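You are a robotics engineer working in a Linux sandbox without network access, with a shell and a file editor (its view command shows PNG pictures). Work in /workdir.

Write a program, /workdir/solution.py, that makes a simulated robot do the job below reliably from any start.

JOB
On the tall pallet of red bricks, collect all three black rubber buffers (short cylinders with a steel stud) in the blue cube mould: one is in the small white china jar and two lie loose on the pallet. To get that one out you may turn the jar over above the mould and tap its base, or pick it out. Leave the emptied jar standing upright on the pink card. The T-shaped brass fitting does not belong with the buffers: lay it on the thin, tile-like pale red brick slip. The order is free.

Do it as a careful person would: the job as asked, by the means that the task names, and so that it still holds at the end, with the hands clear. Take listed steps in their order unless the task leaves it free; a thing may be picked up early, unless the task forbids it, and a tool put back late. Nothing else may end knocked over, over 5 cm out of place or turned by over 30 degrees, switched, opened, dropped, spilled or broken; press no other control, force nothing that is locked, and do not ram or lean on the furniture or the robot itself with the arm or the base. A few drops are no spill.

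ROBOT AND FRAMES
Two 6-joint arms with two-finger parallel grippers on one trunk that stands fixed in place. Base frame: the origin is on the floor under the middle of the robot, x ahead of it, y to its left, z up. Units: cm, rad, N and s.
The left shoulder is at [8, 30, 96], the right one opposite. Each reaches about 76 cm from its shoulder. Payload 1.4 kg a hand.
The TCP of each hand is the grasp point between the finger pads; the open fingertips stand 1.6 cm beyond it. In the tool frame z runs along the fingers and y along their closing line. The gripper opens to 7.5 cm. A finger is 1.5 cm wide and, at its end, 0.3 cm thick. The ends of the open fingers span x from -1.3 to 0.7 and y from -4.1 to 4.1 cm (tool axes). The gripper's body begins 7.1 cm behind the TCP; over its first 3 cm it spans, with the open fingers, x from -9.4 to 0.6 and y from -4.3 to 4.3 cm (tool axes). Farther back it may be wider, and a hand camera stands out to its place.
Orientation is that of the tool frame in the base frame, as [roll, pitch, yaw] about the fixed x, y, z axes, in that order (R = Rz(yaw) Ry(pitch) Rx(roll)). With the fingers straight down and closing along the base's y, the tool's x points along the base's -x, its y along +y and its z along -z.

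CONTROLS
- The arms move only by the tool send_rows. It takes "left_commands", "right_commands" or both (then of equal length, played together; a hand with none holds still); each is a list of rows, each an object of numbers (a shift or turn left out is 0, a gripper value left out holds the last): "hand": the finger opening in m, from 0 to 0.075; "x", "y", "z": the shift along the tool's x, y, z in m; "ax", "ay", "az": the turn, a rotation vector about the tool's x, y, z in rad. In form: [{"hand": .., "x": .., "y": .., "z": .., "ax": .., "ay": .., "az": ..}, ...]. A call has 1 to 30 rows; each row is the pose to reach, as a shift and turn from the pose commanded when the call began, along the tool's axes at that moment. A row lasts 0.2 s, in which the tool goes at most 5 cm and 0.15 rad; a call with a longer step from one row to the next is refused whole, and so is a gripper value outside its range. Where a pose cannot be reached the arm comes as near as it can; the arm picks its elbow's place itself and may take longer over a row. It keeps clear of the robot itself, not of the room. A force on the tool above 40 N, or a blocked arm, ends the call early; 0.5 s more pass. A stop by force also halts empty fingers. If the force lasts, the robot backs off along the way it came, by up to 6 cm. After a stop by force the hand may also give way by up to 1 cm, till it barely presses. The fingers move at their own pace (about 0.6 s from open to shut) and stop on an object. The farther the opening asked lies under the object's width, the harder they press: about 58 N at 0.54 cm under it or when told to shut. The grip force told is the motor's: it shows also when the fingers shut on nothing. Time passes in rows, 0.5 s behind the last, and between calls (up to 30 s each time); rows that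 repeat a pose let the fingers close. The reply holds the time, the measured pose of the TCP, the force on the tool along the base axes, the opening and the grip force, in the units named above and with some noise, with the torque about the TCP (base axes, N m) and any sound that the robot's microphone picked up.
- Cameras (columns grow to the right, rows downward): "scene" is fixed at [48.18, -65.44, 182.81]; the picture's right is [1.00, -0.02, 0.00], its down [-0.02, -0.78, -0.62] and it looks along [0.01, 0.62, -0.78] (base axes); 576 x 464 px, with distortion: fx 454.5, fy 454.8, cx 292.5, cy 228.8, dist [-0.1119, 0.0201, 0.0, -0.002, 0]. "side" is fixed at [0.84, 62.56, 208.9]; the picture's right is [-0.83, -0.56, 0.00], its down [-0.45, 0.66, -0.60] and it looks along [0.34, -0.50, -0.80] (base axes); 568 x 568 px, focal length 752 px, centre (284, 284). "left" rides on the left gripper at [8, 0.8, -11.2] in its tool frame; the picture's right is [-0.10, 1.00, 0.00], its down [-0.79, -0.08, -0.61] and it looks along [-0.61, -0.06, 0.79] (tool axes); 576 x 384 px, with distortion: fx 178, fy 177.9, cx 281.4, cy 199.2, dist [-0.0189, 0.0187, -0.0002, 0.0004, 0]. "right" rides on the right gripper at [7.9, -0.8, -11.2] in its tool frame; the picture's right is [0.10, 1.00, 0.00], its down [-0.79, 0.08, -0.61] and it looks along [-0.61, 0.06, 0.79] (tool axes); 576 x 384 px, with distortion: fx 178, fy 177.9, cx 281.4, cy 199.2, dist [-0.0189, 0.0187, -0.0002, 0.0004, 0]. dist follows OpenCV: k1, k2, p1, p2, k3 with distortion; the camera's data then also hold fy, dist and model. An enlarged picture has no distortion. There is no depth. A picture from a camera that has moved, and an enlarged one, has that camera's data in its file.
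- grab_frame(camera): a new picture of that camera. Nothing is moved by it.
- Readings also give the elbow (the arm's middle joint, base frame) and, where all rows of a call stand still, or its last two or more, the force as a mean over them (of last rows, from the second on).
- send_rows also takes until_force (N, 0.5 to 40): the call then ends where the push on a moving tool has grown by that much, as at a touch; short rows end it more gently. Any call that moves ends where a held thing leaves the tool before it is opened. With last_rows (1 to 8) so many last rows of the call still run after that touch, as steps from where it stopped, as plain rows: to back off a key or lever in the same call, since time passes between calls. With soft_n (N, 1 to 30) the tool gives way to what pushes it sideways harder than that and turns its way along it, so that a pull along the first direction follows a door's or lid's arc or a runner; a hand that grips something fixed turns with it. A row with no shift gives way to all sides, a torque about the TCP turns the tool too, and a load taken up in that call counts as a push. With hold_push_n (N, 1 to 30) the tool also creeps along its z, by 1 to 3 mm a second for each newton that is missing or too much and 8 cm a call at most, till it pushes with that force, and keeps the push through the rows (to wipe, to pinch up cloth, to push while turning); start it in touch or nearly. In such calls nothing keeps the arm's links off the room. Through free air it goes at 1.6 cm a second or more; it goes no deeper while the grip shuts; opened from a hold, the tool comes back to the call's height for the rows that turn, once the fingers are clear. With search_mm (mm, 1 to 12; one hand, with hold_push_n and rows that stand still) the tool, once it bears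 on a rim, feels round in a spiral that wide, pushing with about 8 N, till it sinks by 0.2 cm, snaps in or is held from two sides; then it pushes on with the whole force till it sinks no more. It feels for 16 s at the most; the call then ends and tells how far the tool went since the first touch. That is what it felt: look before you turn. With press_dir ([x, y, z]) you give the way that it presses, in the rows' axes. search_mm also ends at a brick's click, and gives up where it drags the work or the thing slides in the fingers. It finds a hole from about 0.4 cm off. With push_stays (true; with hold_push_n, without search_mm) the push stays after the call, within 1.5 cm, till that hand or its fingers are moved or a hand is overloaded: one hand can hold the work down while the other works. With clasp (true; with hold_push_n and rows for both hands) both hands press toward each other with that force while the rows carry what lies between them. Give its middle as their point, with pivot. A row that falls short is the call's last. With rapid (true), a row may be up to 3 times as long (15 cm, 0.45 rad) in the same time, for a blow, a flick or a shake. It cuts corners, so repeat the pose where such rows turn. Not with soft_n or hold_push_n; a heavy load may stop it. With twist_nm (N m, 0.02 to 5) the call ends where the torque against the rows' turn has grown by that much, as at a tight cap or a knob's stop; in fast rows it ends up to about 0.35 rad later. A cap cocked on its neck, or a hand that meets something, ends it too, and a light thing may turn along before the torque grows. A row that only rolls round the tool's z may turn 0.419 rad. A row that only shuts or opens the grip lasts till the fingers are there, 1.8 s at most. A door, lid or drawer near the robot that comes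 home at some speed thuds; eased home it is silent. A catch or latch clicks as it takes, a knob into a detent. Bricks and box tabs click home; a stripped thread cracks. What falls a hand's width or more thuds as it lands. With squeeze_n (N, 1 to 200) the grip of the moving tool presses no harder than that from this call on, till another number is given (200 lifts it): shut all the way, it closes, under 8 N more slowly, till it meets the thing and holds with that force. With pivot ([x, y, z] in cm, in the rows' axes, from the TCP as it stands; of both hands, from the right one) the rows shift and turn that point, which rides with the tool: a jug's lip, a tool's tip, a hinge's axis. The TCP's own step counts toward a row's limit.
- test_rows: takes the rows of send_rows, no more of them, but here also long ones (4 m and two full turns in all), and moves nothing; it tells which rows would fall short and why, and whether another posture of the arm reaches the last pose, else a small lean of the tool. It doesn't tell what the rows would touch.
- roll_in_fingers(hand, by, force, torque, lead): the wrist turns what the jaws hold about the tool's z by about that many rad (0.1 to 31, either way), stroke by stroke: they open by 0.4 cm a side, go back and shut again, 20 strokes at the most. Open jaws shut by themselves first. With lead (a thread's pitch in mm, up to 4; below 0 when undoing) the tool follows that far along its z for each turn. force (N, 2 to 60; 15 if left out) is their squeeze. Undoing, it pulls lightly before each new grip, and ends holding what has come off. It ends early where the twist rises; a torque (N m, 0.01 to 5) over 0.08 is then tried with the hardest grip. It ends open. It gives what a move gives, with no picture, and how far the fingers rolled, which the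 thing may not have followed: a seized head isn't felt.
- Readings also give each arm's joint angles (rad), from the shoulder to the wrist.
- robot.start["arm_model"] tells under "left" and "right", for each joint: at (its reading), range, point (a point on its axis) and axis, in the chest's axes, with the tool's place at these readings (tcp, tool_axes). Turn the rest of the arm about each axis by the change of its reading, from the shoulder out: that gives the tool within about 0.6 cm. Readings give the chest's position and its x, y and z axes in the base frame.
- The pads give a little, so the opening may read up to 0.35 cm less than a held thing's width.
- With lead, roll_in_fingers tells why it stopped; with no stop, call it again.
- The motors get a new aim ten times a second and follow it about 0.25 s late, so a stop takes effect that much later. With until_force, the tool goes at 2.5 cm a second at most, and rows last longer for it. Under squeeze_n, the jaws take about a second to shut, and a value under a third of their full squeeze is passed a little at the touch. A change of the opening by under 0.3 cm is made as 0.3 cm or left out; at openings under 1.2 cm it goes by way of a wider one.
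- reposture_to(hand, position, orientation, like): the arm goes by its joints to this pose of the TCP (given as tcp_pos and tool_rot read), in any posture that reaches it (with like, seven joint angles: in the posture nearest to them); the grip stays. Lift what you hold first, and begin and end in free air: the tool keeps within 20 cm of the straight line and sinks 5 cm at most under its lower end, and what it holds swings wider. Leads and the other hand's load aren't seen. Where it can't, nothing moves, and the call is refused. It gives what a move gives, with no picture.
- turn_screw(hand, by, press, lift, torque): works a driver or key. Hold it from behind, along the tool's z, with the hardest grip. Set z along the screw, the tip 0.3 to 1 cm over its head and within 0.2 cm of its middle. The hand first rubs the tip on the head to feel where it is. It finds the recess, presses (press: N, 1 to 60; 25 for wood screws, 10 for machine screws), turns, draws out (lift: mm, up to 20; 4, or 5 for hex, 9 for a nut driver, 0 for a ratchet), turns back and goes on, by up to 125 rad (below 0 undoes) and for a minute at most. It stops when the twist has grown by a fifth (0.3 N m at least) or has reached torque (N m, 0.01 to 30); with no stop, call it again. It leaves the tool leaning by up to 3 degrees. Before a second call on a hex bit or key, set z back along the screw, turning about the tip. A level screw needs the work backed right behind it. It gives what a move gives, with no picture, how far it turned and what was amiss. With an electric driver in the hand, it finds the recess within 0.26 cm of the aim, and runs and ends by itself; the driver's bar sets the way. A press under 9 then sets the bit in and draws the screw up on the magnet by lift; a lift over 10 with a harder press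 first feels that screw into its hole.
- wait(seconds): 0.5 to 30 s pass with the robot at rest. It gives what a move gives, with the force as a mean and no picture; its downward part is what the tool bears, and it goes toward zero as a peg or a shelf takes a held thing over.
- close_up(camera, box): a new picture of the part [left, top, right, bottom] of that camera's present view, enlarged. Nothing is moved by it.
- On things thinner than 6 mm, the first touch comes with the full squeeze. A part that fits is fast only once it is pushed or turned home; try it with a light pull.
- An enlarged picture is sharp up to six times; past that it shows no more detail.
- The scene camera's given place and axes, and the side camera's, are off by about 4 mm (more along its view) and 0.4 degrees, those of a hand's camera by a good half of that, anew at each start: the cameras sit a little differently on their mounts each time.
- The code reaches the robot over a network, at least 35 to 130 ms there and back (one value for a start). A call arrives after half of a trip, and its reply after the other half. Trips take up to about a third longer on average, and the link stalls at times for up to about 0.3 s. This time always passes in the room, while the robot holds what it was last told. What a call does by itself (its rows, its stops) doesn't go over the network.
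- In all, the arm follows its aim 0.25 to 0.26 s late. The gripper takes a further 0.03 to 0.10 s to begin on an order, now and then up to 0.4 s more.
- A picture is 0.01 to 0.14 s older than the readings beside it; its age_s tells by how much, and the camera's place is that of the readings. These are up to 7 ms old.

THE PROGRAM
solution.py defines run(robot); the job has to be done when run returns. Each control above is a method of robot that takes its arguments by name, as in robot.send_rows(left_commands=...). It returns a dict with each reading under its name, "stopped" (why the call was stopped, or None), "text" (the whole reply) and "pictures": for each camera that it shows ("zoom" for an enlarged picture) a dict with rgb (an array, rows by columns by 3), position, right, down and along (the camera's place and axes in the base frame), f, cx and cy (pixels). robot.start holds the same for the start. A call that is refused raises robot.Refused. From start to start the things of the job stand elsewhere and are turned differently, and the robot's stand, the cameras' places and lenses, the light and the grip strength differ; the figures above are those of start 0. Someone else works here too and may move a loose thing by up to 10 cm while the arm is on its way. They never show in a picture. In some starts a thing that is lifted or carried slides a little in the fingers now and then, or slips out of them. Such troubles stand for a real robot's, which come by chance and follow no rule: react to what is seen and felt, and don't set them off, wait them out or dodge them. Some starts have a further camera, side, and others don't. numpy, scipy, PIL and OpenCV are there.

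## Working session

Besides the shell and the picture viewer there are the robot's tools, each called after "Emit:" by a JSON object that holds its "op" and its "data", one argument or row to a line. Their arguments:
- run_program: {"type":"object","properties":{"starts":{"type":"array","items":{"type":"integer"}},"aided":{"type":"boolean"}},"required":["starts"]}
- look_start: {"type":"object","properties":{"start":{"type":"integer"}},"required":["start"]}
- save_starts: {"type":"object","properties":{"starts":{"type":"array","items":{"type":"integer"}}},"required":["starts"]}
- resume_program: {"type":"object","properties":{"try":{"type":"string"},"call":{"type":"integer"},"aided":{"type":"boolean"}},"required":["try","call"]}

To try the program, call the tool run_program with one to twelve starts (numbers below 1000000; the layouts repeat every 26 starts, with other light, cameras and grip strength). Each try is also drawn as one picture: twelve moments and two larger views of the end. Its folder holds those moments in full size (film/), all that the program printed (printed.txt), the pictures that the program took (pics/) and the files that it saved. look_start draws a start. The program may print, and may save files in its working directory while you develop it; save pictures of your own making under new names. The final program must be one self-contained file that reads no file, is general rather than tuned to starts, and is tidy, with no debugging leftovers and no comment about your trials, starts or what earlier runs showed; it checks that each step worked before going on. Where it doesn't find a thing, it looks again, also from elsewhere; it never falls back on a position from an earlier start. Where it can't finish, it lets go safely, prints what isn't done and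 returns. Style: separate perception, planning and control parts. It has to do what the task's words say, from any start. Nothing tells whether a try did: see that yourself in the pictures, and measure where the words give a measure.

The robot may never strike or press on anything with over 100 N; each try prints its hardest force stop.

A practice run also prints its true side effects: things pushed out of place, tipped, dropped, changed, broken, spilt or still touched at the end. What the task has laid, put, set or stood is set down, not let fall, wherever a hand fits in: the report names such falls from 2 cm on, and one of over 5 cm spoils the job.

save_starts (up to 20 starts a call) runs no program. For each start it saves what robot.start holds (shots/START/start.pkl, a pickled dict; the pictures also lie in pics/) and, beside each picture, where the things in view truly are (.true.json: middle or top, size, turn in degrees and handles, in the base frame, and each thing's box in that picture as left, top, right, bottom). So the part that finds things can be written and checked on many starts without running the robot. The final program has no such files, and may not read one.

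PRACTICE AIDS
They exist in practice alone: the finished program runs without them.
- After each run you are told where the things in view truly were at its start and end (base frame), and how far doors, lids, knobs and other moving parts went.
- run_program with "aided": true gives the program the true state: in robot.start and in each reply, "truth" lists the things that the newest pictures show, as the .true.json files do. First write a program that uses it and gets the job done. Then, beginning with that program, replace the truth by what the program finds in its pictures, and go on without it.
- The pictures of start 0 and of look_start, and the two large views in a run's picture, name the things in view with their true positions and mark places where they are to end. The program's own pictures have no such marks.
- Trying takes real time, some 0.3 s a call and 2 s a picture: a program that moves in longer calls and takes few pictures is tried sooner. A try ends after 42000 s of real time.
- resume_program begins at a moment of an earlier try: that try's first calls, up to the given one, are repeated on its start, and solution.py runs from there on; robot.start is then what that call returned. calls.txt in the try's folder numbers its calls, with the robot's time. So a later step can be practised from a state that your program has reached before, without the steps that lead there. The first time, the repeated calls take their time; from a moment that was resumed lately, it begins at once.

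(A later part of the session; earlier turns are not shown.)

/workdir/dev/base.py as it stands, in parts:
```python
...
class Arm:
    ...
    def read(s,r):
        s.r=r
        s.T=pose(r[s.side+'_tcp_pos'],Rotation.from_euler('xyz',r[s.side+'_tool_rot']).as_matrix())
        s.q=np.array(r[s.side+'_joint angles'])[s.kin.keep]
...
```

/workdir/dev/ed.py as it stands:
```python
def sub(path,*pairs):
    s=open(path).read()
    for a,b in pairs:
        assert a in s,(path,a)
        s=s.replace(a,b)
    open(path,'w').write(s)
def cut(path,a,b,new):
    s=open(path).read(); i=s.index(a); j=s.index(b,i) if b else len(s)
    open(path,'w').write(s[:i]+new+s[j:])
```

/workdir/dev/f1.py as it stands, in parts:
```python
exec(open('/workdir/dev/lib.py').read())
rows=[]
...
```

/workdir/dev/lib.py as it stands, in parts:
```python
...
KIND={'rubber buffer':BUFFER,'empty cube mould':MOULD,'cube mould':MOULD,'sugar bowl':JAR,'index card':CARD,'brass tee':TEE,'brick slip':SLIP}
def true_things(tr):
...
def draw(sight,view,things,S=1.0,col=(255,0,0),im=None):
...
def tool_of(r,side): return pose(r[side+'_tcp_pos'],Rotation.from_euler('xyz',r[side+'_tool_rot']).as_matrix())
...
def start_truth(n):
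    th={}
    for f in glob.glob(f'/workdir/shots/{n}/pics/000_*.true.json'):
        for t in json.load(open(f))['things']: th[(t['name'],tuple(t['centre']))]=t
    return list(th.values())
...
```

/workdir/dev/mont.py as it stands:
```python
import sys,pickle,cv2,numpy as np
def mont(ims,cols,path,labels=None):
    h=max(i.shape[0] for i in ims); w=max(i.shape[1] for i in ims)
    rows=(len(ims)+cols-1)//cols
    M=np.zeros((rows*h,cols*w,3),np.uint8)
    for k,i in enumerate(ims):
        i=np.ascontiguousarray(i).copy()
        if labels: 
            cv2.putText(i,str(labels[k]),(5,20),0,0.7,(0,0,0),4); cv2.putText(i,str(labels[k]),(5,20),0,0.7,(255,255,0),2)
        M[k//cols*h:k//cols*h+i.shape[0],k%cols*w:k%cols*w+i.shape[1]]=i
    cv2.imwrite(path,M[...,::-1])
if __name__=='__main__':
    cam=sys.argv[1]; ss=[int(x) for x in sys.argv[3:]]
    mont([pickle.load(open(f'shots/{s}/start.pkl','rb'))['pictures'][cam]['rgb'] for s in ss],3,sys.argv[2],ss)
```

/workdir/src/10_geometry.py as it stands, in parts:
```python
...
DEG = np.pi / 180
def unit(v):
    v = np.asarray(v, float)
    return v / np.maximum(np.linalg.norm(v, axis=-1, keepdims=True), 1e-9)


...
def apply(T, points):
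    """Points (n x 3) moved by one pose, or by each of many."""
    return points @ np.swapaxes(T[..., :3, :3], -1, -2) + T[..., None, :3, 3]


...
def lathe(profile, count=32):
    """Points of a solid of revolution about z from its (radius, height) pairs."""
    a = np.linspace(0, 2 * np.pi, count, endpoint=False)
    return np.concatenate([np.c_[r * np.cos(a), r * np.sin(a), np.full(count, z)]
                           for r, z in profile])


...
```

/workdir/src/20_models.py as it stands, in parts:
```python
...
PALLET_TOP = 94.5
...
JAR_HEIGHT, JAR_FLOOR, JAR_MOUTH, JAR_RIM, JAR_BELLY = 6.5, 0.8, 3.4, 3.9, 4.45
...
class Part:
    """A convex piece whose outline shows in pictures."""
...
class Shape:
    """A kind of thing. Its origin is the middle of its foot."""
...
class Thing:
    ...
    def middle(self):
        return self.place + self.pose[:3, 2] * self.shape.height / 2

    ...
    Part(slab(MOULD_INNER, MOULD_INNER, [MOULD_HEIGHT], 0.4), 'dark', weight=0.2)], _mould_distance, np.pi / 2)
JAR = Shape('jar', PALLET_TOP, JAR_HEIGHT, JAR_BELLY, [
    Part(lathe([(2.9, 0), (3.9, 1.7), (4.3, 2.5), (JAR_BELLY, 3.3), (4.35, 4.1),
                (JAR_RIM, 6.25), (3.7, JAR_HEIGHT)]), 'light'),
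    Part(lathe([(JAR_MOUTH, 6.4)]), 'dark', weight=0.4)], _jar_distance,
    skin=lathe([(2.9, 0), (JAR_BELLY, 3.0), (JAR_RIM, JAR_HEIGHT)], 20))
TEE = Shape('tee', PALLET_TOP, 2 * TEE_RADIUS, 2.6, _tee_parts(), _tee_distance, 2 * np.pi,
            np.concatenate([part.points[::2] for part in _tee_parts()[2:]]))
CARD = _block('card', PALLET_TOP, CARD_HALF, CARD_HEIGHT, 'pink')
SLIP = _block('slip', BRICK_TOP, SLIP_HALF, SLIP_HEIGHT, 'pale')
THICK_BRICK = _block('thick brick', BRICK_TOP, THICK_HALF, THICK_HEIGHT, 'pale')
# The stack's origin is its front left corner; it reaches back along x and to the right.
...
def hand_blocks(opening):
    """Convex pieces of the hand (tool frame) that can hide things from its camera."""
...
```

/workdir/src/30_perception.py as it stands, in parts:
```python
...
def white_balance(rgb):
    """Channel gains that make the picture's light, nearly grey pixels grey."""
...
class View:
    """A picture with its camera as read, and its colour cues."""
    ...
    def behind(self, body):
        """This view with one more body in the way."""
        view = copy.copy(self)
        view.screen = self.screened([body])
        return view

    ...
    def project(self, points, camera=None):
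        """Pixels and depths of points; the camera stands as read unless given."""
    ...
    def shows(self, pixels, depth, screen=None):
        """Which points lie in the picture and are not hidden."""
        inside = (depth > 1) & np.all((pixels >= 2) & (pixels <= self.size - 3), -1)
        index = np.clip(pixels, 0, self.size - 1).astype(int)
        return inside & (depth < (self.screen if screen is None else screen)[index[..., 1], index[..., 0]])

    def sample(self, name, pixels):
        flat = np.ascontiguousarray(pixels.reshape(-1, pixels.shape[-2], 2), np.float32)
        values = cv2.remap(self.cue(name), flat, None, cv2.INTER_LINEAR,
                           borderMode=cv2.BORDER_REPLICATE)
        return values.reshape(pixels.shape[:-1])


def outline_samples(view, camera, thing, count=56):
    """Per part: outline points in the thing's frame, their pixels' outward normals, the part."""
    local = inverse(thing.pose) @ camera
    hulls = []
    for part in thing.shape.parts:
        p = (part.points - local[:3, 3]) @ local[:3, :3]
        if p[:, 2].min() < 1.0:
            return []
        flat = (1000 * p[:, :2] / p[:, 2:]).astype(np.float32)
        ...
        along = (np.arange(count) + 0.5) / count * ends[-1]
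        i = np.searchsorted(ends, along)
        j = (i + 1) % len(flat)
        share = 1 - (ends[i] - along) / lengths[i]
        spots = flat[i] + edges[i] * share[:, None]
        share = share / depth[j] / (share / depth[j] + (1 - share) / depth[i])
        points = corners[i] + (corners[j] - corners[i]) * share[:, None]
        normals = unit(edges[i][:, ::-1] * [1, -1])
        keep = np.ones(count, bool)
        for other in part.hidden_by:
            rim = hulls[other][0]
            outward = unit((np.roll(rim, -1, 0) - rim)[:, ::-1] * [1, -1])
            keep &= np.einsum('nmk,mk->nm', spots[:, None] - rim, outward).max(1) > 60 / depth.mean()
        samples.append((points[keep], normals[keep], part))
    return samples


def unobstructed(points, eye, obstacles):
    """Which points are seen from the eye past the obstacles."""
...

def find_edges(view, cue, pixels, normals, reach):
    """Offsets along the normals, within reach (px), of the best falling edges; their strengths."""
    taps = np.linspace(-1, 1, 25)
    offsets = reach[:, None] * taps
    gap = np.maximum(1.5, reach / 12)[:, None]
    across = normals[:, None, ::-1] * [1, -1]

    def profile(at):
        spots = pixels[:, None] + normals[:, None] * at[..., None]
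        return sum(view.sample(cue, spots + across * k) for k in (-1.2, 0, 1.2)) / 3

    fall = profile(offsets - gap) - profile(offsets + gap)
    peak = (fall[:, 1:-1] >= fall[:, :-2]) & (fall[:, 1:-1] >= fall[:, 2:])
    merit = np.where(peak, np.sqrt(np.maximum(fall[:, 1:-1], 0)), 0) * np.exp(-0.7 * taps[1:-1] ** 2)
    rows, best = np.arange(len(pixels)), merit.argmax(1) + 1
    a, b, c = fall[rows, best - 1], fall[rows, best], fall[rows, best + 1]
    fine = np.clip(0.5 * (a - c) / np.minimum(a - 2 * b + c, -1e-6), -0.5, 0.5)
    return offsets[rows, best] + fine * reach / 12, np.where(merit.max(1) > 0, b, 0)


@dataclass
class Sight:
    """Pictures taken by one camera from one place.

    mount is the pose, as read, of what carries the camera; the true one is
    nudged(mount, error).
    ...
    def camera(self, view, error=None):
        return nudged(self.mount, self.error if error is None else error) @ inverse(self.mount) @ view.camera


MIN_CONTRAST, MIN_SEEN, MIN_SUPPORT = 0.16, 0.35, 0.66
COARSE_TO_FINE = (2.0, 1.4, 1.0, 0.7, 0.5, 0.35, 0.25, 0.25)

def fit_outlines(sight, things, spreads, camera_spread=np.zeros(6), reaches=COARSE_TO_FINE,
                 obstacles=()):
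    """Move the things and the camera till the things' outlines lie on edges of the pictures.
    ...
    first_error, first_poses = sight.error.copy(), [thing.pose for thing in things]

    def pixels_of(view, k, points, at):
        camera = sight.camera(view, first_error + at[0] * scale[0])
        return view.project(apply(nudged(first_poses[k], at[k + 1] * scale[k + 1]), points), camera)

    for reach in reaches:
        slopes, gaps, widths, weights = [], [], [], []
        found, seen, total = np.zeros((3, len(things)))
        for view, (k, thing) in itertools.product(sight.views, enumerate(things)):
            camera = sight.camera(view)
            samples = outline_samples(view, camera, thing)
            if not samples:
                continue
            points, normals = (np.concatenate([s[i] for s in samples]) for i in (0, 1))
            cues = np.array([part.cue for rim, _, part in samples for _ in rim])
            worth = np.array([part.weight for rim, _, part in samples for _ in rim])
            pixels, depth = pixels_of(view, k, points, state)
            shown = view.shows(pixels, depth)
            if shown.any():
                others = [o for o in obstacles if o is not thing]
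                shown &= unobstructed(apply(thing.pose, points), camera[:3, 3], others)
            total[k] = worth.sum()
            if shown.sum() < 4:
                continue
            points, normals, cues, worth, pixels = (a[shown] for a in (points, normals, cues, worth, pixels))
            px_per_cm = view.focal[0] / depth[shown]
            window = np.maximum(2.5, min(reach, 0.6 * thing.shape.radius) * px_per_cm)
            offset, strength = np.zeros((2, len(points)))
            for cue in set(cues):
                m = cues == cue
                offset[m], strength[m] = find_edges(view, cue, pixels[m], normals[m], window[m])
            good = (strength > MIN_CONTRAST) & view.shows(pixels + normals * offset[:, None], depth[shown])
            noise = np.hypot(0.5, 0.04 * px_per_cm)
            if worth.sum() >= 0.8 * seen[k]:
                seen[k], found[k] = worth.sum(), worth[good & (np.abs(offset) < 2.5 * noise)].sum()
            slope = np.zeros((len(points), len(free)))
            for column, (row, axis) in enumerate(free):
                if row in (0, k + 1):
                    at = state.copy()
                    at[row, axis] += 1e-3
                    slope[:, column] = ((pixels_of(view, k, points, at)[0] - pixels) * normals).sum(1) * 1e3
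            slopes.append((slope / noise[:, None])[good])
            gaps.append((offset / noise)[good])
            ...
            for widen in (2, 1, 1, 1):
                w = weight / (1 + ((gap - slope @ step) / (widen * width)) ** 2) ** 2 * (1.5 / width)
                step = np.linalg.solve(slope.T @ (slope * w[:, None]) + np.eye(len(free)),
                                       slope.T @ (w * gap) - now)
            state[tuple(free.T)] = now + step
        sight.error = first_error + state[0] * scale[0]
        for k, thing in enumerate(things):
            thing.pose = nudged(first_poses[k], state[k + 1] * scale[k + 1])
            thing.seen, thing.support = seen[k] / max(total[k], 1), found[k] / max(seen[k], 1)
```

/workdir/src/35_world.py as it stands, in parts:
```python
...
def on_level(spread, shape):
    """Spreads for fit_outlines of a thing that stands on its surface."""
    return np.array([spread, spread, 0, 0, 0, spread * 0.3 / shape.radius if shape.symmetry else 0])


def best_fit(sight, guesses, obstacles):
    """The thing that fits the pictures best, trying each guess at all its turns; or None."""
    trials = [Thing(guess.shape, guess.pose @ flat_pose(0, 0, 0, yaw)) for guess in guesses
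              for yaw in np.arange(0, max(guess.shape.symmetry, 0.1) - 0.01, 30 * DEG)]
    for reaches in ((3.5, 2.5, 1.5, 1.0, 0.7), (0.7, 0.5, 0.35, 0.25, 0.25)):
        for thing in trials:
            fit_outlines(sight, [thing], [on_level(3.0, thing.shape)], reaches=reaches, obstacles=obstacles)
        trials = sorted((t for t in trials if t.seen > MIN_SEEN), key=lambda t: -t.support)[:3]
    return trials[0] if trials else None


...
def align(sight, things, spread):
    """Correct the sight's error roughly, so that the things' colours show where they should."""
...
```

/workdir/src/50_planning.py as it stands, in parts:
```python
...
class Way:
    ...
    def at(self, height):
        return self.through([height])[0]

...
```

View /workdir/v/a.png

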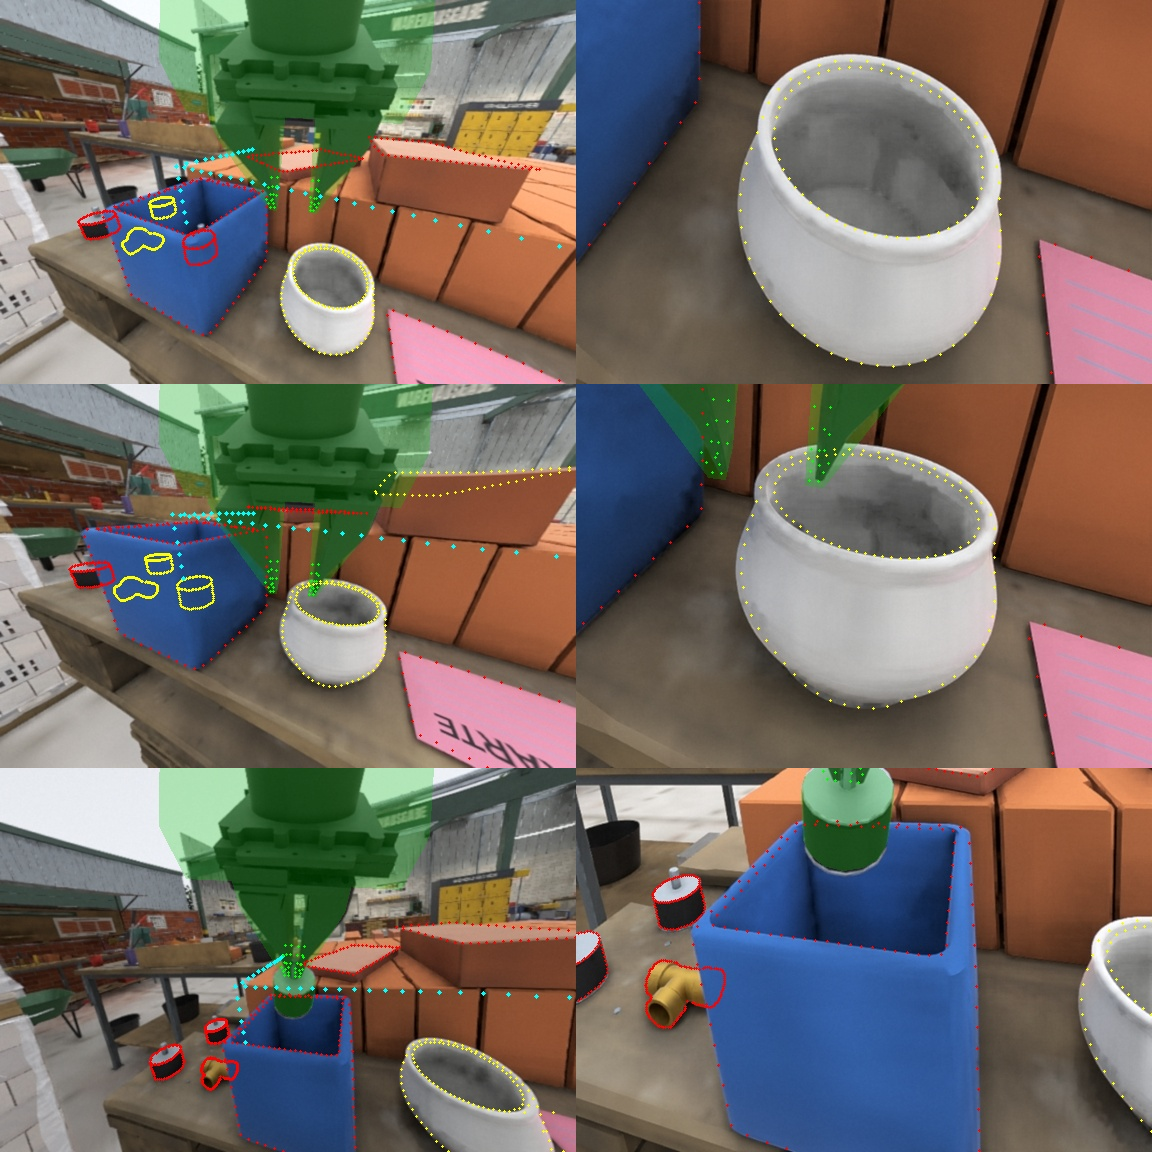

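```bash
cd /workdir && cat >> dev/lib.py <<'E'
def replay(d):
    """hand sights of a run: Sight with .side .truth .opening .n"""
    L=pickle.load(open(d+'/log.pkl','rb')); st=L[0][2]; last=st; out=[]
    G={s:white_balance(p['rgb']) for s,p in st['pictures'].items()}
    for i,(n,k,r) in enumerate(L):
        if 'left_tcp_pos' in r: last=r
        if n=='grab_frame' and k['camera'] in ('left','right'):
            side=k['camera']; T=tool_of(last,side); w=last[side+'_gripper_width']; masks=[apply(T,b) for b in hand_blocks(w)]
            s=Sight([View(r['pictures'][side],G[side],masks)],T); s.side=side; s.truth=r.get('truth'); s.opening=w; s.n=i; out.append(s)
        elif n=='close_up' and k['camera'] in ('left','right'):
            s.views.append(View(r['pictures']['zoom'],G[side],masks))
    return out
E
python - <<'E'
exec(open('/workdir/dev/lib.py').read())
S=replay('runs/007_start3')
for s in S[6:9]:
    print(s.n,s.side,s.opening)
    for t in s.truth: print('  ',{k:v for k,v in t.items() if k!='box'})
import collections
sz=collections.defaultdict(set)
for n in range(40):
    for t in start_truth(n): sz[t['name']].add(tuple(t['size']))
for k,v in sz.items(): print(k,sorted(v)[:6],len(v))
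E
```

```text
27 right 0.58
   {'name': 'rubber buffer', 'centre': [47.4, -2.4, 110.5], 'size': [3.9, 3.9, 4.8], 'yaw': 52.0, 'tilt': 24, 'foot_top_z': [107.3, 113.7]}
   {'name': 'empty cube mould', 'centre': [50.8, -1.0, 99.9], 'size': [11.6, 11.6, 10.8], 'yaw': 89.0, 'tilt': 0, 'foot_top_z': [94.5, 105.3]}
   {'name': 'rubber buffer', 'centre': [50.6, 21.0, 96.9], 'size': [3.9, 3.9, 4.8], 'yaw': 89.0, 'tilt': 0, 'foot_top_z': [94.5, 99.3]}
   {'name': 'rubber buffer', 'centre': [58.7, 18.4, 96.9], 'size': [3.9, 3.9, 4.8], 'yaw': 89.0, 'tilt': 0, 'foot_top_z': [94.5, 99.3]}
   {'name': 'sugar bowl', 'centre': [51.0, -16.0, 97.7], 'size': [8.9, 8.9, 6.5], 'yaw': 89.0, 'tilt': 0, 'foot_top_z': [94.5, 101.0]}
   {'name': 'index card', 'centre': [50.8, -29.0, 94.6], 'size': [12.7, 7.6, 0.2], 'yaw': 89.0, 'tilt': 0, 'foot_top_z': [94.5, 94.7]}
   {'name': 'brass tee', 'centre': [50.8, 12.0, 95.5], 'size': [4.7, 3.4, 2.1], 'yaw': 89.0, 'tilt': 0, 'foot_top_z': [94.5, 96.6]}
   {'name': 'brick slip', 'centre': [71.2, -7.8, 106.6], 'size': [20.0, 11.2, 1.8], 'yaw': 151.0, 'tilt': 0, 'foot_top_z': [105.7, 107.5]}
   {'name': 'facing brick', 'centre': [70.5, 1.1, 100.0], 'size': [23.8, 11.0, 6.4], 'yaw': 179.0, 'tilt': 90, 'foot_top_z': [94.5, 105.5]}
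   {'name': 'facing brick', 'centre': [70.8, -5.5, 100.1], 'size': [23.8, 11.2, 6.4], 'yaw': 179.0, 'tilt': 90, 'foot_top_z': [94.5, 105.7]}
   {'name': 'facing brick', 'centre': [70.3, -12.1, 100.1], 'size': [23.8, 11.1, 6.4], 'yaw': 179.0, 'tilt': 90, 'foot_top_z': [94.5, 105.6]}
   {'name': 'facing brick', 'centre': [71.0, 7.7, 100.0], 'size': [23.8, 11.1, 6.4], 'yaw': 179.0, 'tilt': 90, 'foot_top_z': [94.5, 105.6]}
   {'name': 'facing brick', 'centre': [70.4, -18.7, 100.1], 'size': [23.8, 11.2, 6.4], 'yaw': 179.0, 'tilt': 90, 'foot_top_z': [94.5, 105.7]}
   {'name': 'facing brick', 'centre': [70.4, -24.8, 108.5], 'size': [24.0, 11.2, 5.6], 'yaw': -179.0, 'tilt': 0, 'foot_top_z': [105.7, 111.3]}
   {'name': 'facing brick', 'centre': [70.1, -25.4, 100.1], 'size': [23.8, 11.2, 6.4], 'yaw': 179.0, 'tilt': 90, 'foot_top_z': [94.5, 105.7]}
   {'name': 'facing brick', 'centre': [70.0, -31.9, 100.0], 'size': [23.8, 11.0, 6.4], 'yaw': 179.0, 'tilt': 90, 'foot_top_z': [94.5, 105.5]}
33 right 0.58
   {'name': 'rubber buffer', 'centre': [51.3, 0.4, 100.1], 'size': [3.9, 3.9, 4.8], 'yaw': 52.0, 'tilt': 16, 'foot_top_z': [97.2, 103.0]}
   {'name': 'empty cube mould', 'centre': [50.8, -1.0, 99.9], 'size': [11.6, 11.6, 10.8], 'yaw': 89.0, 'tilt': 0, 'foot_top_z': [94.5, 105.3]}
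   {'name': 'rubber buffer', 'centre': [50.6, 21.0, 96.9], 'size': [3.9, 3.9, 4.8], 'yaw': 89.0, 'tilt': 0, 'foot_top_z': [94.5, 99.3]}
   {'name': 'rubber buffer', 'centre': [58.7, 18.4, 96.9], 'size': [3.9, 3.9, 4.8], 'yaw': 89.0, 'tilt': 0, 'foot_top_z': [94.5, 99.3]}
   {'name': 'sugar bowl', 'centre': [51.0, -16.0, 97.7], 'size': [8.9, 8.9, 6.5], 'yaw': 89.0, 'tilt': 0, 'foot_top_z': [94.5, 101.0]}
   {'name': 'index card', 'centre': [50.8, -29.0, 94.6], 'size': [12.7, 7.6, 0.2], 'yaw': 89.0, 'tilt': 0, 'foot_top_z': [94.5, 94.7]}
   {'name': 'brass tee', 'centre': [50.8, 12.0, 95.5], 'size': [4.7, 3.4, 2.1], 'yaw': 89.0, 'tilt': 0, 'foot_top_z': [94.5, 96.6]}
   {'name': 'brick slip', 'centre': [71.2, -7.8, 106.6], 'size': [20.0, 11.2, 1.8], 'yaw': 151.0, 'tilt': 0, 'foot_top_z': [105.7, 107.5]}
   {'name': 'facing brick', 'centre': [70.5, 1.1, 100.0], 'size': [23.8, 11.0, 6.4], 'yaw': 179.0, 'tilt': 90, 'foot_top_z': [94.5, 105.5]}
   {'name': 'facing brick', 'centre': [70.8, -5.5, 100.1], 'size': [23.8, 11.2, 6.4], 'yaw': 179.0, 'tilt': 90, 'foot_top_z': [94.5, 105.7]}
   {'name': 'facing brick', 'centre': [71.0, 7.7, 100.0], 'size': [23.8, 11.1, 6.4], 'yaw': 179.0, 'tilt': 90, 'foot_top_z': [94.5, 105.6]}
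   {'name': 'facing brick', 'centre': [70.3, -12.1, 100.1], 'size': [23.8, 11.1, 6.4], 'yaw': 179.0, 'tilt': 90, 'foot_top_z': [94.5, 105.6]}
   {'name': 'facing brick', 'centre': [70.4, -18.7, 100.1], 'size': [23.8, 11.2, 6.4], 'yaw': 179.0, 'tilt': 90, 'foot_top_z': [94.5, 105.7]}
   {'name': 'facing brick', 'centre': [70.1, -25.4, 100.1], 'size': [23.8, 11.2, 6.4], 'yaw': 179.0, 'tilt': 90, 'foot_top_z': [94.5, 105.7]}
   {'name': 'facing brick', 'centre': [70.4, -24.8, 108.5], 'size': [24.0, 11.2, 5.6], 'yaw': -179.0, 'tilt': 0, 'foot_top_z': [105.7, 111.3]}
   {'name': 'facing brick', 'centre': [70.0, -31.9, 100.0], 'size': [23.8, 11.0, 6.4], 'yaw': 179.0, 'tilt': 90, 'foot_top_z': [94.5, 105.5]}
38 right 2.37
   {'name': 'rubber buffer', 'centre': [52.7, 1.5, 97.7], 'size': [3.9, 3.9, 4.8], 'yaw': 51.0, 'tilt': 0, 'foot_top_z': [95.3, 100.1]}
   {'name': 'empty cube mould', 'centre': [50.8, -1.0, 99.9], 'size': [11.6, 11.6, 10.8], 'yaw': 89.0, 'tilt': 0, 'foot_top_z': [94.5, 105.3]}
   {'name': 'rubber buffer', 'centre': [50.6, 21.0, 96.9], 'size': [3.9, 3.9, 4.8], 'yaw': 89.0, 'tilt': 0, 'foot_top_z': [94.5, 99.3]}
   {'name': 'rubber buffer', 'centre': [58.7, 18.4, 96.9], 'size': [3.9, 3.9, 4.8], 'yaw': 89.0, 'tilt': 0, 'foot_top_z': [94.5, 99.3]}
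   {'name': 'sugar bowl', 'centre': [51.0, -16.0, 97.7], 'size': [8.9, 8.9, 6.5], 'yaw': 89.0, 'tilt': 0, 'foot_top_z': [94.5, 101.0]}
   {'name': 'index card', 'centre': [50.8, -29.0, 94.6], 'size': [12.7, 7.6, 0.2], 'yaw': 89.0, 'tilt': 0, 'foot_top_z': [94.5, 94.7]}
   {'name': 'brass tee', 'centre': [50.8, 12.0, 95.5], 'size': [4.7, 3.4, 2.1], 'yaw': 89.0, 'tilt': 0, 'foot_top_z': [94.5, 96.6]}
   {'name': 'brick slip', 'centre': [71.2, -7.8, 106.6], 'size': [20.0, 11.2, 1.8], 'yaw': 151.0, 'tilt': 0, 'foot_top_z': [105.7, 107.5]}
   {'name': 'facing brick', 'centre': [70.5, 1.1, 100.0], 'size': [23.8, 11.0, 6.4], 'yaw': 179.0, 'tilt': 90, 'foot_top_z': [94.5, 105.5]}
   {'name': 'facing brick', 'centre': [70.8, -5.5, 100.1], 'size': [23.8, 11.2, 6.4], 'yaw': 179.0, 'tilt': 90, 'foot_top_z': [94.5, 105.7]}
   {'name': 'facing brick', 'centre': [70.3, -12.1, 100.1], 'size': [23.8, 11.1, 6.4], 'yaw': 179.0, 'tilt': 90, 'foot_top_z': [94.5, 105.6]}
   {'name': 'facing brick', 'centre': [71.0, 7.7, 100.0], 'size': [23.8, 11.1, 6.4], 'yaw': 179.0, 'tilt': 90, 'foot_top_z': [94.5, 105.6]}
   {'name': 'facing brick', 'centre': [70.4, -18.7, 100.1], 'size': [23.8, 11.2, 6.4], 'yaw': 179.0, 'tilt': 90, 'foot_top_z': [94.5, 105.7]}
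   {'name': 'facing brick', 'centre': [70.4, -24.8, 108.5], 'size': [24.0, 11.2, 5.6], 'yaw': -179.0, 'tilt': 0, 'foot_top_z': [105.7, 111.3]}
   {'name': 'facing brick', 'centre': [70.1, -25.4, 100.1], 'size': [23.8, 11.2, 6.4], 'yaw': 179.0, 'tilt': 90, 'foot_top_z': [94.5, 105.7]}
   {'name': 'facing brick', 'centre': [70.0, -31.9, 100.0], 'size': [23.8, 11.0, 6.4], 'yaw': 179.0, 'tilt': 90, 'foot_top_z': [94.5, 105.5]}
rubber buffer [(3.9, 3.9, 4.8)] 1
empty cube mould [(11.6, 11.6, 10.8)] 1
sugar bowl [(8.9, 8.9, 6.5)] 1
index card [(12.7, 7.6, 0.2)] 1
brass tee [(4.7, 3.4, 2.1)] 1
brick slip [(20.0, 11.2, 1.8)] 1
facing brick [(23.8, 11.0, 6.4), (23.8, 11.1, 6.4), (23.8, 11.2, 6.4), (24.0, 11.2, 5.6)] 4
```

```bash
cd /workdir && python - <<'E'
exec(open('dev/ed.py').read())
cut('src/30_perception.py','def find_edges','@dataclass\nclass Sight','''def find_edges(view, cue, pixels, normals, reach):
    """Offsets along the normals, within reach (px), of the best falling edges; their strengths."""
    taps = np.linspace(-1, 1, 25)
    offsets = reach[:, None] * taps
    gap = np.maximum(1.5, reach / 12)[:, None]
    across = normals[:, None, ::-1] * [1, -1]

    def profile(at):
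        spots = pixels[:, None] + normals[:, None] * at[..., None]
        return sum(view.sample(cue, spots + across * k) for k in (-1.2, 0, 1.2)) / 3

    inner, outer = profile(offsets - gap), profile(offsets + gap)
    contrast = inner - outer
    # Blur spreads an edge evenly in brightness, not in its logarithm.
    sign = {'light': 1, 'dark': -1}.get(cue)
    fall = sign * (np.exp(sign * inner) - np.exp(sign * outer)) if sign else contrast
    peak = (fall[:, 1:-1] >= fall[:, :-2]) & (fall[:, 1:-1] >= fall[:, 2:])
    merit = np.where(peak, np.sqrt(np.maximum(contrast[:, 1:-1], 0)), 0) * np.exp(-0.7 * taps[1:-1] ** 2)
    rows, best = np.arange(len(pixels)), merit.argmax(1) + 1
    a, b, c = fall[rows, best - 1], fall[rows, best], fall[rows, best + 1]
    fine = np.clip(0.5 * (a - c) / np.minimum(a - 2 * b + c, -1e-6), -0.5, 0.5)
    return offsets[rows, best] + fine * reach / 12, np.where(merit.max(1) > 0, contrast[rows, best], 0)


''')
E
cat > dev/c1.py <<'E'
# residuals of outlines against the truth, by shape/part/height
exec(open('/workdir/dev/lib.py').read())
import collections
R=collections.defaultdict(list); H=collections.defaultdict(list)
for d in sys.argv[1:]:
    errs={}
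    for s in replay(d):
        tr=[t for t in s.truth if t['tilt']<3 and min(abs(t['foot_top_z'][0]-z) for z in (94.5,94.7,95.3,105.7,107.5))<.11]
        T=[t for t in true_things(tr) if t.shape is not THICK_BRICK]
        if len(T)<2: continue
        held=[t for t in s.truth if t['name'] in KIND and t not in tr]
        if held: s.views=[v.behind(apply(s.mount,lathe([(3,-2),(3,6)])+[-1.5,0,0])) for v in s.views]
        sp=np.r_[[1.]*3,[3.5*DEG]*3]; align(s,T,sp)
        fit_outlines(s,T,[on_level(.03,t.shape) for t in T],sp,obstacles=T)
        fit_outlines(s,T,[on_level(.03,t.shape) for t in T],sp,obstacles=T,reaches=(.3,.25,.25))
        if np.mean([t.support for t in T if t.seen>.3] or [0])<.7: continue
        for vi,v in enumerate(s.views):
            cam=s.camera(v)
            for t in T:
                for k,(pts,n,part) in enumerate(outline_samples(v,cam,t)):
                    if not len(pts): continue
                    px,dep=v.project(apply(t.pose,pts),cam); ok=v.shows(px,dep)&unobstructed(apply(t.pose,pts),cam[:3,3],[o for o in T if o is not t])
                    if ok.sum()<3: continue
                    ppc=v.focal[0]/dep[ok]
                    off,st=find_edges(v,part.cue,px[ok],n[ok],np.maximum(3,.4*ppc))
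                    for p,o,a,c in zip(pts[ok],off,st,ppc):
                        if a>MIN_CONTRAST and c>8: R[t.shape.name,k,round(p[2]*2)/2 if t.shape in (JAR,) else round(p[2]/3)*3,vi].append(o/c)
keys=sorted({k[:3] for k in R})
for k in keys:
    print(k,'  '.join('%s n%d %.2f±%.2f'%('wz'[vi],len(R[k+(vi,)]),np.median(R[k+(vi,)]),1.5*np.median(abs(R[k+(vi,)]-np.median(R[k+(vi,)])))) for vi in (0,1) if len(R[k+(vi,)])>15))
E
python dev/c1.py runs/007_start3 runs/007_start0 runs/007_start4 runs/007_start12
```

```text
('buffer', 0, 3) w n2282 -0.01±0.04  z n2624 0.01±0.02
('buffer', 1, 0) w n1035 -0.03±0.05  z n1279 0.02±0.03
('buffer', 1, 3) w n184 0.04±0.04  z n275 0.04±0.02
('card', 0, 0) w n452 0.02±0.04  z n301 0.01±0.05
('jar', 0, 0.0) w n195 -0.07±0.08  z n179 -0.00±0.02
('jar', 0, 0.5) w n30 -0.07±0.04  z n31 -0.06±0.03
('jar', 0, 1.0) w n32 -0.04±0.03  z n33 -0.04±0.03
('jar', 0, 1.5) w n63 -0.01±0.03  z n55 -0.00±0.03
('jar', 0, 2.0) w n34 0.03±0.03  z n34 0.03±0.03
('jar', 0, 2.5) w n134 0.01±0.02  z n122 0.01±0.03
('jar', 0, 3.0) w n44 0.03±0.03  z n40 0.03±0.02
('jar', 0, 3.5) w n105 0.02±0.03  z n99 0.01±0.02
('jar', 0, 4.0) w n58 0.01±0.06  z n48 -0.01±0.05
('jar', 0, 4.5) w n40 -0.06±0.05  z n34 -0.07±0.04
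('jar', 0, 5.0) w n44 -0.11±0.05  z n36 -0.13±0.04
('jar', 0, 5.5) w n44 -0.14±0.09  z n36 -0.16±0.08
('jar', 0, 6.0) w n127 0.04±0.12  z n96 0.02±0.07
('jar', 0, 6.5) w n391 0.11±0.11  z n297 0.03±0.03
('jar', 1, 6.5) w n1265 -0.01±0.07  z n952 0.00±0.04
('mould', 0, 0) w n691 -0.02±0.05  z n340 0.02±0.03
('mould', 0, 3) w n156 -0.03±0.04  z n116 -0.01±0.02
('mould', 0, 6) w n211 -0.02±0.04  z n162 -0.01±0.02
('mould', 0, 9) w n268 -0.04±0.05  z n182 -0.02±0.03
('mould', 0, 12) w n714 -0.02±0.07  z n347 0.00±0.07
('mould', 1, 12) w n1779 -0.00±0.04  z n1041 0.01±0.03
('slip', 0, 3) w n748 0.02±0.04  z n873 0.00±0.04
('tee', 0, 0) w n112 0.04±0.07  z n61 -0.00±0.01
('tee', 0, 3) w n287 -0.00±0.04  z n147 -0.00±0.03
('tee', 1, 0) w n17 0.00±0.06
('tee', 1, 3) 
('tee', 2, 0) w n888 -0.02±0.05  z n398 -0.01±0.03
('tee', 2, 3) w n455 -0.07±0.07  z n250 -0.04±0.08
('tee', 3, 0) w n577 -0.03±0.06  z n408 -0.02±0.04
('tee', 3, 3) w n753 -0.06±0.07  z n343 -0.05±0.05
('tee', 4, 0) w n769 -0.02±0.06  z n372 -0.00±0.03
('tee', 4, 3) w n224 -0.05±0.06  z n89 -0.01±0.02
```

```bash
cd /workdir && python - <<'E'
exec(open('dev/ed.py').read())
cut('src/20_models.py',"JAR = Shape(","TEE = Shape(",'''JAR = Shape('jar', PALLET_TOP, JAR_HEIGHT, JAR_BELLY, [
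    Part(lathe([(2.88, 0), (3.88, 1.7), (4.32, 2.5), (JAR_BELLY, 3.3), (4.36, 4.1), (4.14, 4.8), (3.8, 5.6)]),
         'light', (1,)),
    Part(lathe([(3.8, 5.85), (3.96, 6.2), (3.75, JAR_HEIGHT)]), 'light', (0,)),
    Part(lathe([(JAR_MOUTH, 6.4)]), 'dark', weight=0.3)], _jar_distance,
    skin=lathe([(2.9, 0), (JAR_BELLY, 3.0), (JAR_RIM, JAR_HEIGHT)], 20))
''')
sub('dev/c1.py',("        for vi,v in enumerate(s.views):\n","        for t in T:\n            if t.seen>.3: H[t.shape.name].append(t.support)\n        for vi,v in enumerate(s.views):\n"))
open('dev/c1.py','a').write("for k,v in H.items(): print(k,len(v),np.percentile(v,[0,5,25,50]))\n")
E
python dev/c1.py runs/007_start3 runs/007_start0 runs/007_start4 runs/007_start12 | grep -v "^('[btcsm]"
```

```text
('jar', 0, 0.0) w n208 -0.05±0.06  z n196 0.00±0.02
('jar', 0, 0.5) w n41 -0.05±0.04  z n37 -0.05±0.04
('jar', 0, 1.0) w n35 -0.03±0.04  z n37 -0.02±0.03
('jar', 0, 1.5) w n49 0.01±0.02  z n47 0.01±0.03
('jar', 0, 2.0) w n39 0.03±0.02  z n40 0.04±0.02
('jar', 0, 2.5) w n158 0.00±0.02  z n138 0.00±0.02
('jar', 0, 3.0) w n44 0.02±0.02  z n42 0.02±0.02
('jar', 0, 3.5) w n94 0.02±0.02  z n88 0.01±0.01
('jar', 0, 4.0) w n80 0.00±0.04  z n66 -0.02±0.03
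('jar', 0, 4.5) w n42 -0.03±0.03  z n34 -0.04±0.02
('jar', 0, 5.0) w n40 -0.01±0.03  z n37 -0.02±0.02
('jar', 0, 5.5) 
('jar', 1, 6.0) w n177 -0.01±0.08  z n138 -0.02±0.06
('jar', 1, 6.5) w n588 0.07±0.06  z n448 0.01±0.03
('jar', 2, 6.5) w n1230 -0.01±0.06  z n944 0.01±0.04
mould 77 [0.54 0.64 0.75 0.83]
buffer 95 [0.65 0.73 0.88 0.92]
jar 51 [0.23 0.32 0.71 0.86]
card 33 [0.48 0.7  0.85 0.97]
tee 54 [0.74 0.79 0.88 0.92]
slip 91 [0.   0.24 0.48 0.62]
```

```bash
cd /workdir && cat > dev/c2.py <<'E'
# crops of low-support cases: c2.py shape limit runs..
exec(open('/workdir/dev/lib.py').read())
ims=[];lab=[]
for d in sys.argv[3:]:
    for s in replay(d):
        tr=[t for t in s.truth if t['tilt']<3 and min(abs(t['foot_top_z'][0]-z) for z in (94.5,94.7,95.3,105.7,107.5))<.11]
        T=[t for t in true_things(tr)]
        if len(T)<2 or sys.argv[1] not in [t.shape.name for t in T]: continue
        held=[t for t in s.truth if t['name'] in KIND and t not in tr]
        if held: s.views=[v.behind(apply(s.mount,lathe([(3,-2),(3,6)])+[-1.5,0,0])) for v in s.views]
        sp=np.r_[[1.]*3,[3.5*DEG]*3]; align(s,T,sp)
        fit_outlines(s,T,[on_level(.03,t.shape) for t in T],sp,obstacles=T)
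        for t in T:
            if t.shape.name==sys.argv[1] and t.seen>.3 and t.support<float(sys.argv[2]):
                v=s.views[0]; im=draw(s,v,[t],2); c=(2*v.project(t.middle[None],s.camera(v))[0][0]).astype(int); c=np.clip(c,[150,120],2*v.size-[150,120])
                ims.append(im[c[1]-120:c[1]+120,c[0]-150:c[0]+150][::-1,::-1]); lab.append('%s/%d %.1f %.2f z%.0f'%(d[-2:],s.n,t.seen,t.support,s.camera(v)[2,3]))
k=max(1,len(ims)//12); mont(ims[::k][:12],4,'v/a.png',lab[::k][:12]); print(len(ims))
E
python dev/c2.py jar 0.7 runs/007_start3 runs/007_start0 runs/007_start4 runs/007_start12; cp v/a.png v/b.png; python dev/c2.py slip 0.65 runs/007_start3 runs/007_start0 runs/007_start4 runs/007_start12
```

```text
34
75
```

View /workdir/v/b.png

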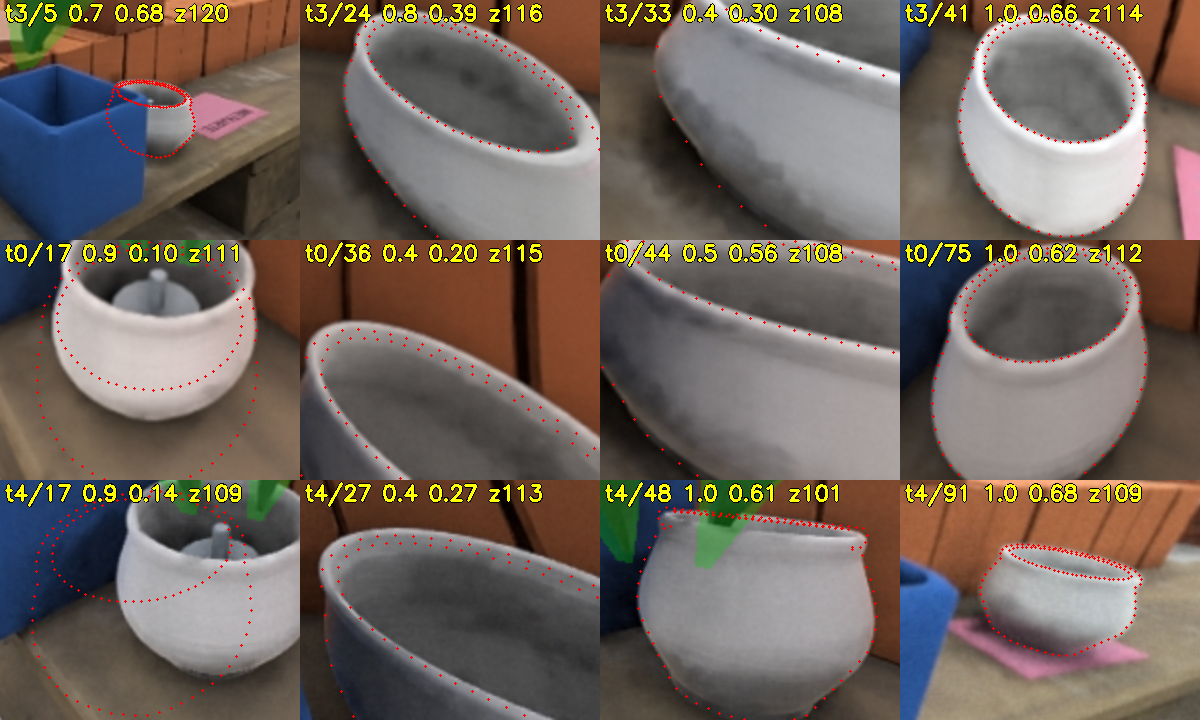

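View /workdir/v/a.png

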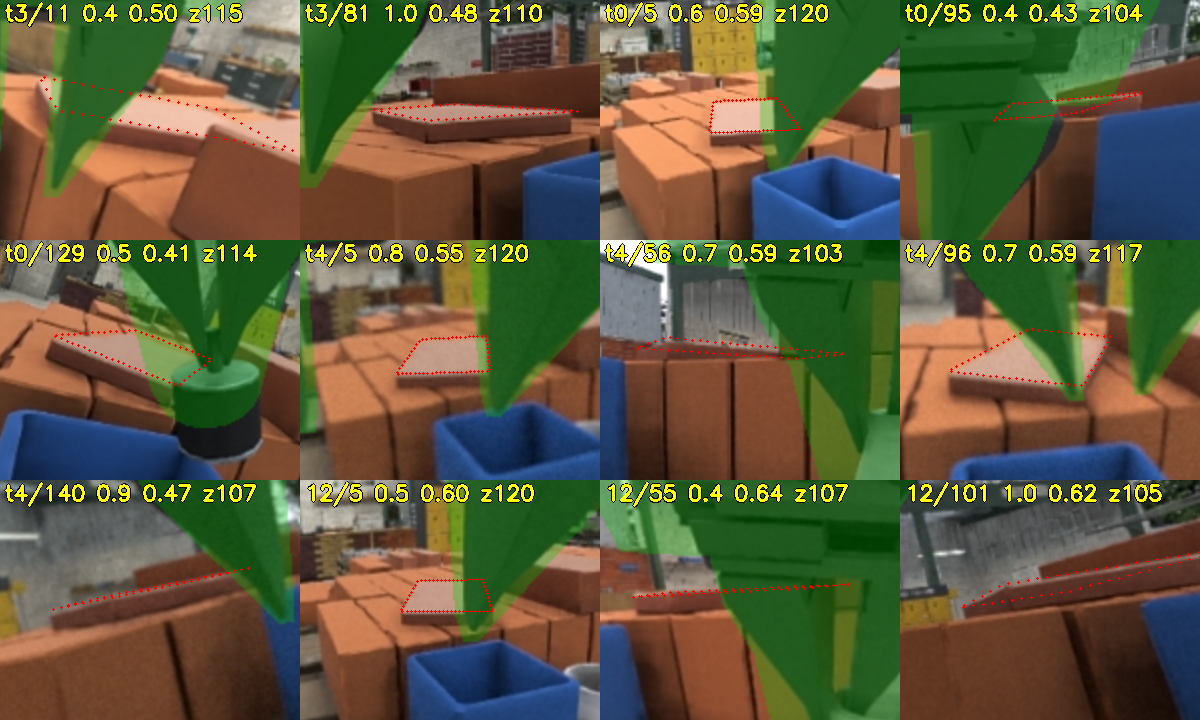

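```bash
cd /workdir && python - <<'E'
exec(open('dev/ed.py').read())
sub('src/30_perception.py',
("        keep = np.ones(count, bool)\n","""        keep = np.ones(count, bool)
        if np.ptp(part.points[:, 2]) == 0:      # a top face shows only from well above
            keep &= unit(local[:3, 3] - points)[:, 2] > 0.12
"""),
("COARSE_TO_FINE = (2.0, 1.4, 1.0, 0.7, 0.5, 0.35, 0.25, 0.25)","COARSE_TO_FINE = (2.0, 1.4, 1.0, 0.7, 0.5, 0.35, 0.35)"),
("worth[good & (np.abs(offset) < 2.5 * noise)].sum()","worth[good & (np.abs(offset) < np.hypot(1.2, 0.17 * px_per_cm))].sum()"),
("            total[k] = worth.sum()\n",""),
("        found, seen, total = np.zeros((3, len(things)))\n","        found, seen = np.zeros((2, len(things)))\n"),
("seen[k] / max(total[k], 1)","seen[k] / max(total[k], 1)"),
)
sub('src/30_perception.py',("        found, seen = np.zeros((2, len(things)))\n","        found, seen, total = np.zeros((3, len(things)))\n"),
("            if shown.sum() < 4:\n","            total[k] = max(worth.sum(), 0.6 * OUTLINE_SAMPLES)\n            if shown.sum() < 4:\n"),
("def outline_samples(view, camera, thing, count=56):","OUTLINE_SAMPLES = 56\n\n\ndef outline_samples(view, camera, thing, count=OUTLINE_SAMPLES):"))
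sub('src/35_world.py',("(0.7, 0.5, 0.35, 0.25, 0.25)","(0.7, 0.5, 0.35, 0.35)"))
sub('src/20_models.py',("SLIP_HEIGHT, 'pale')","SLIP_HEIGHT, 'light')"),("THICK_HEIGHT, 'pale')","THICK_HEIGHT, 'light')"))
sub('dev/c1.py',("(.3,.25,.25)","(.35,.35)"))
E
python dev/c1.py runs/007_start3 runs/007_start0 runs/007_start4 runs/007_start12 | grep -v "^('[btcjm]"
python dev/mont.py scene v/a.png 26 28 29 31 37 33
```

```text
('slip', 0, 3) w n210 0.02±0.04  z n375 0.02±0.08
mould 98 [0.6  0.78 0.85 0.92]
buffer 98 [0.67 0.73 0.89 0.92]
jar 62 [0.28 0.43 0.77 0.91]
card 37 [0.67 0.75 0.85 0.98]
tee 65 [0.82 0.89 0.94 0.98]
slip 40 [0.02 0.12 0.38 0.86]
```

View /workdir/v/a.png

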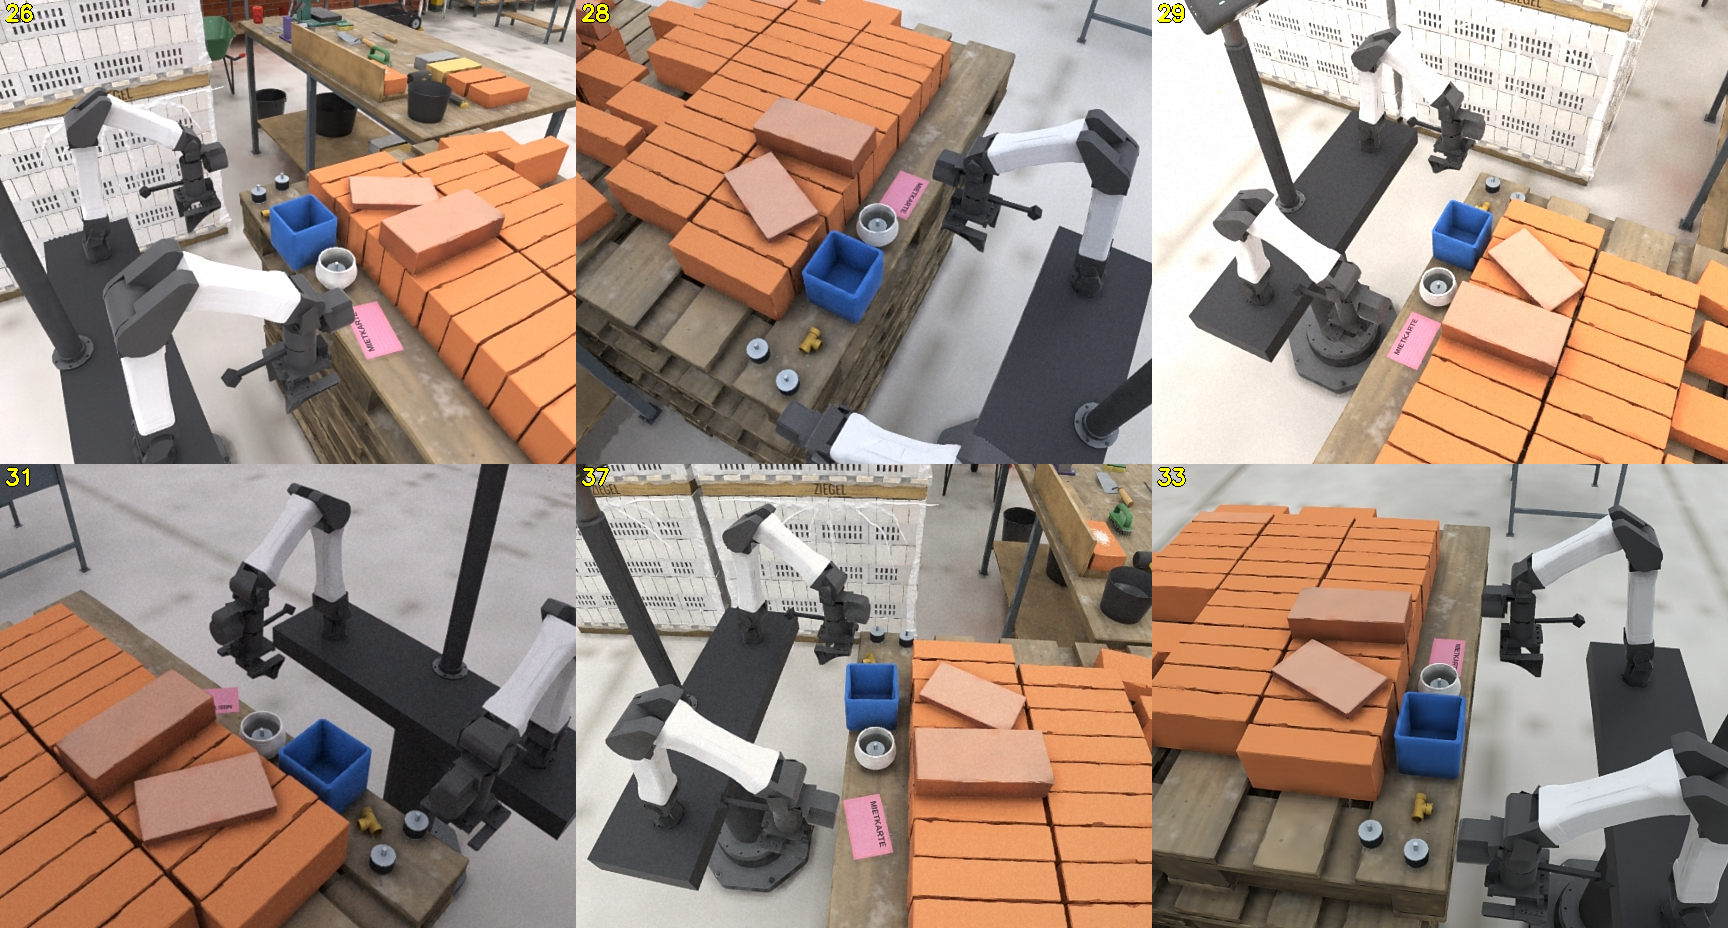

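```bash
cd /workdir && python dev/c2.py slip 0.7 runs/007_start3 runs/007_start0 runs/007_start4 runs/007_start12
```

```text
22
```

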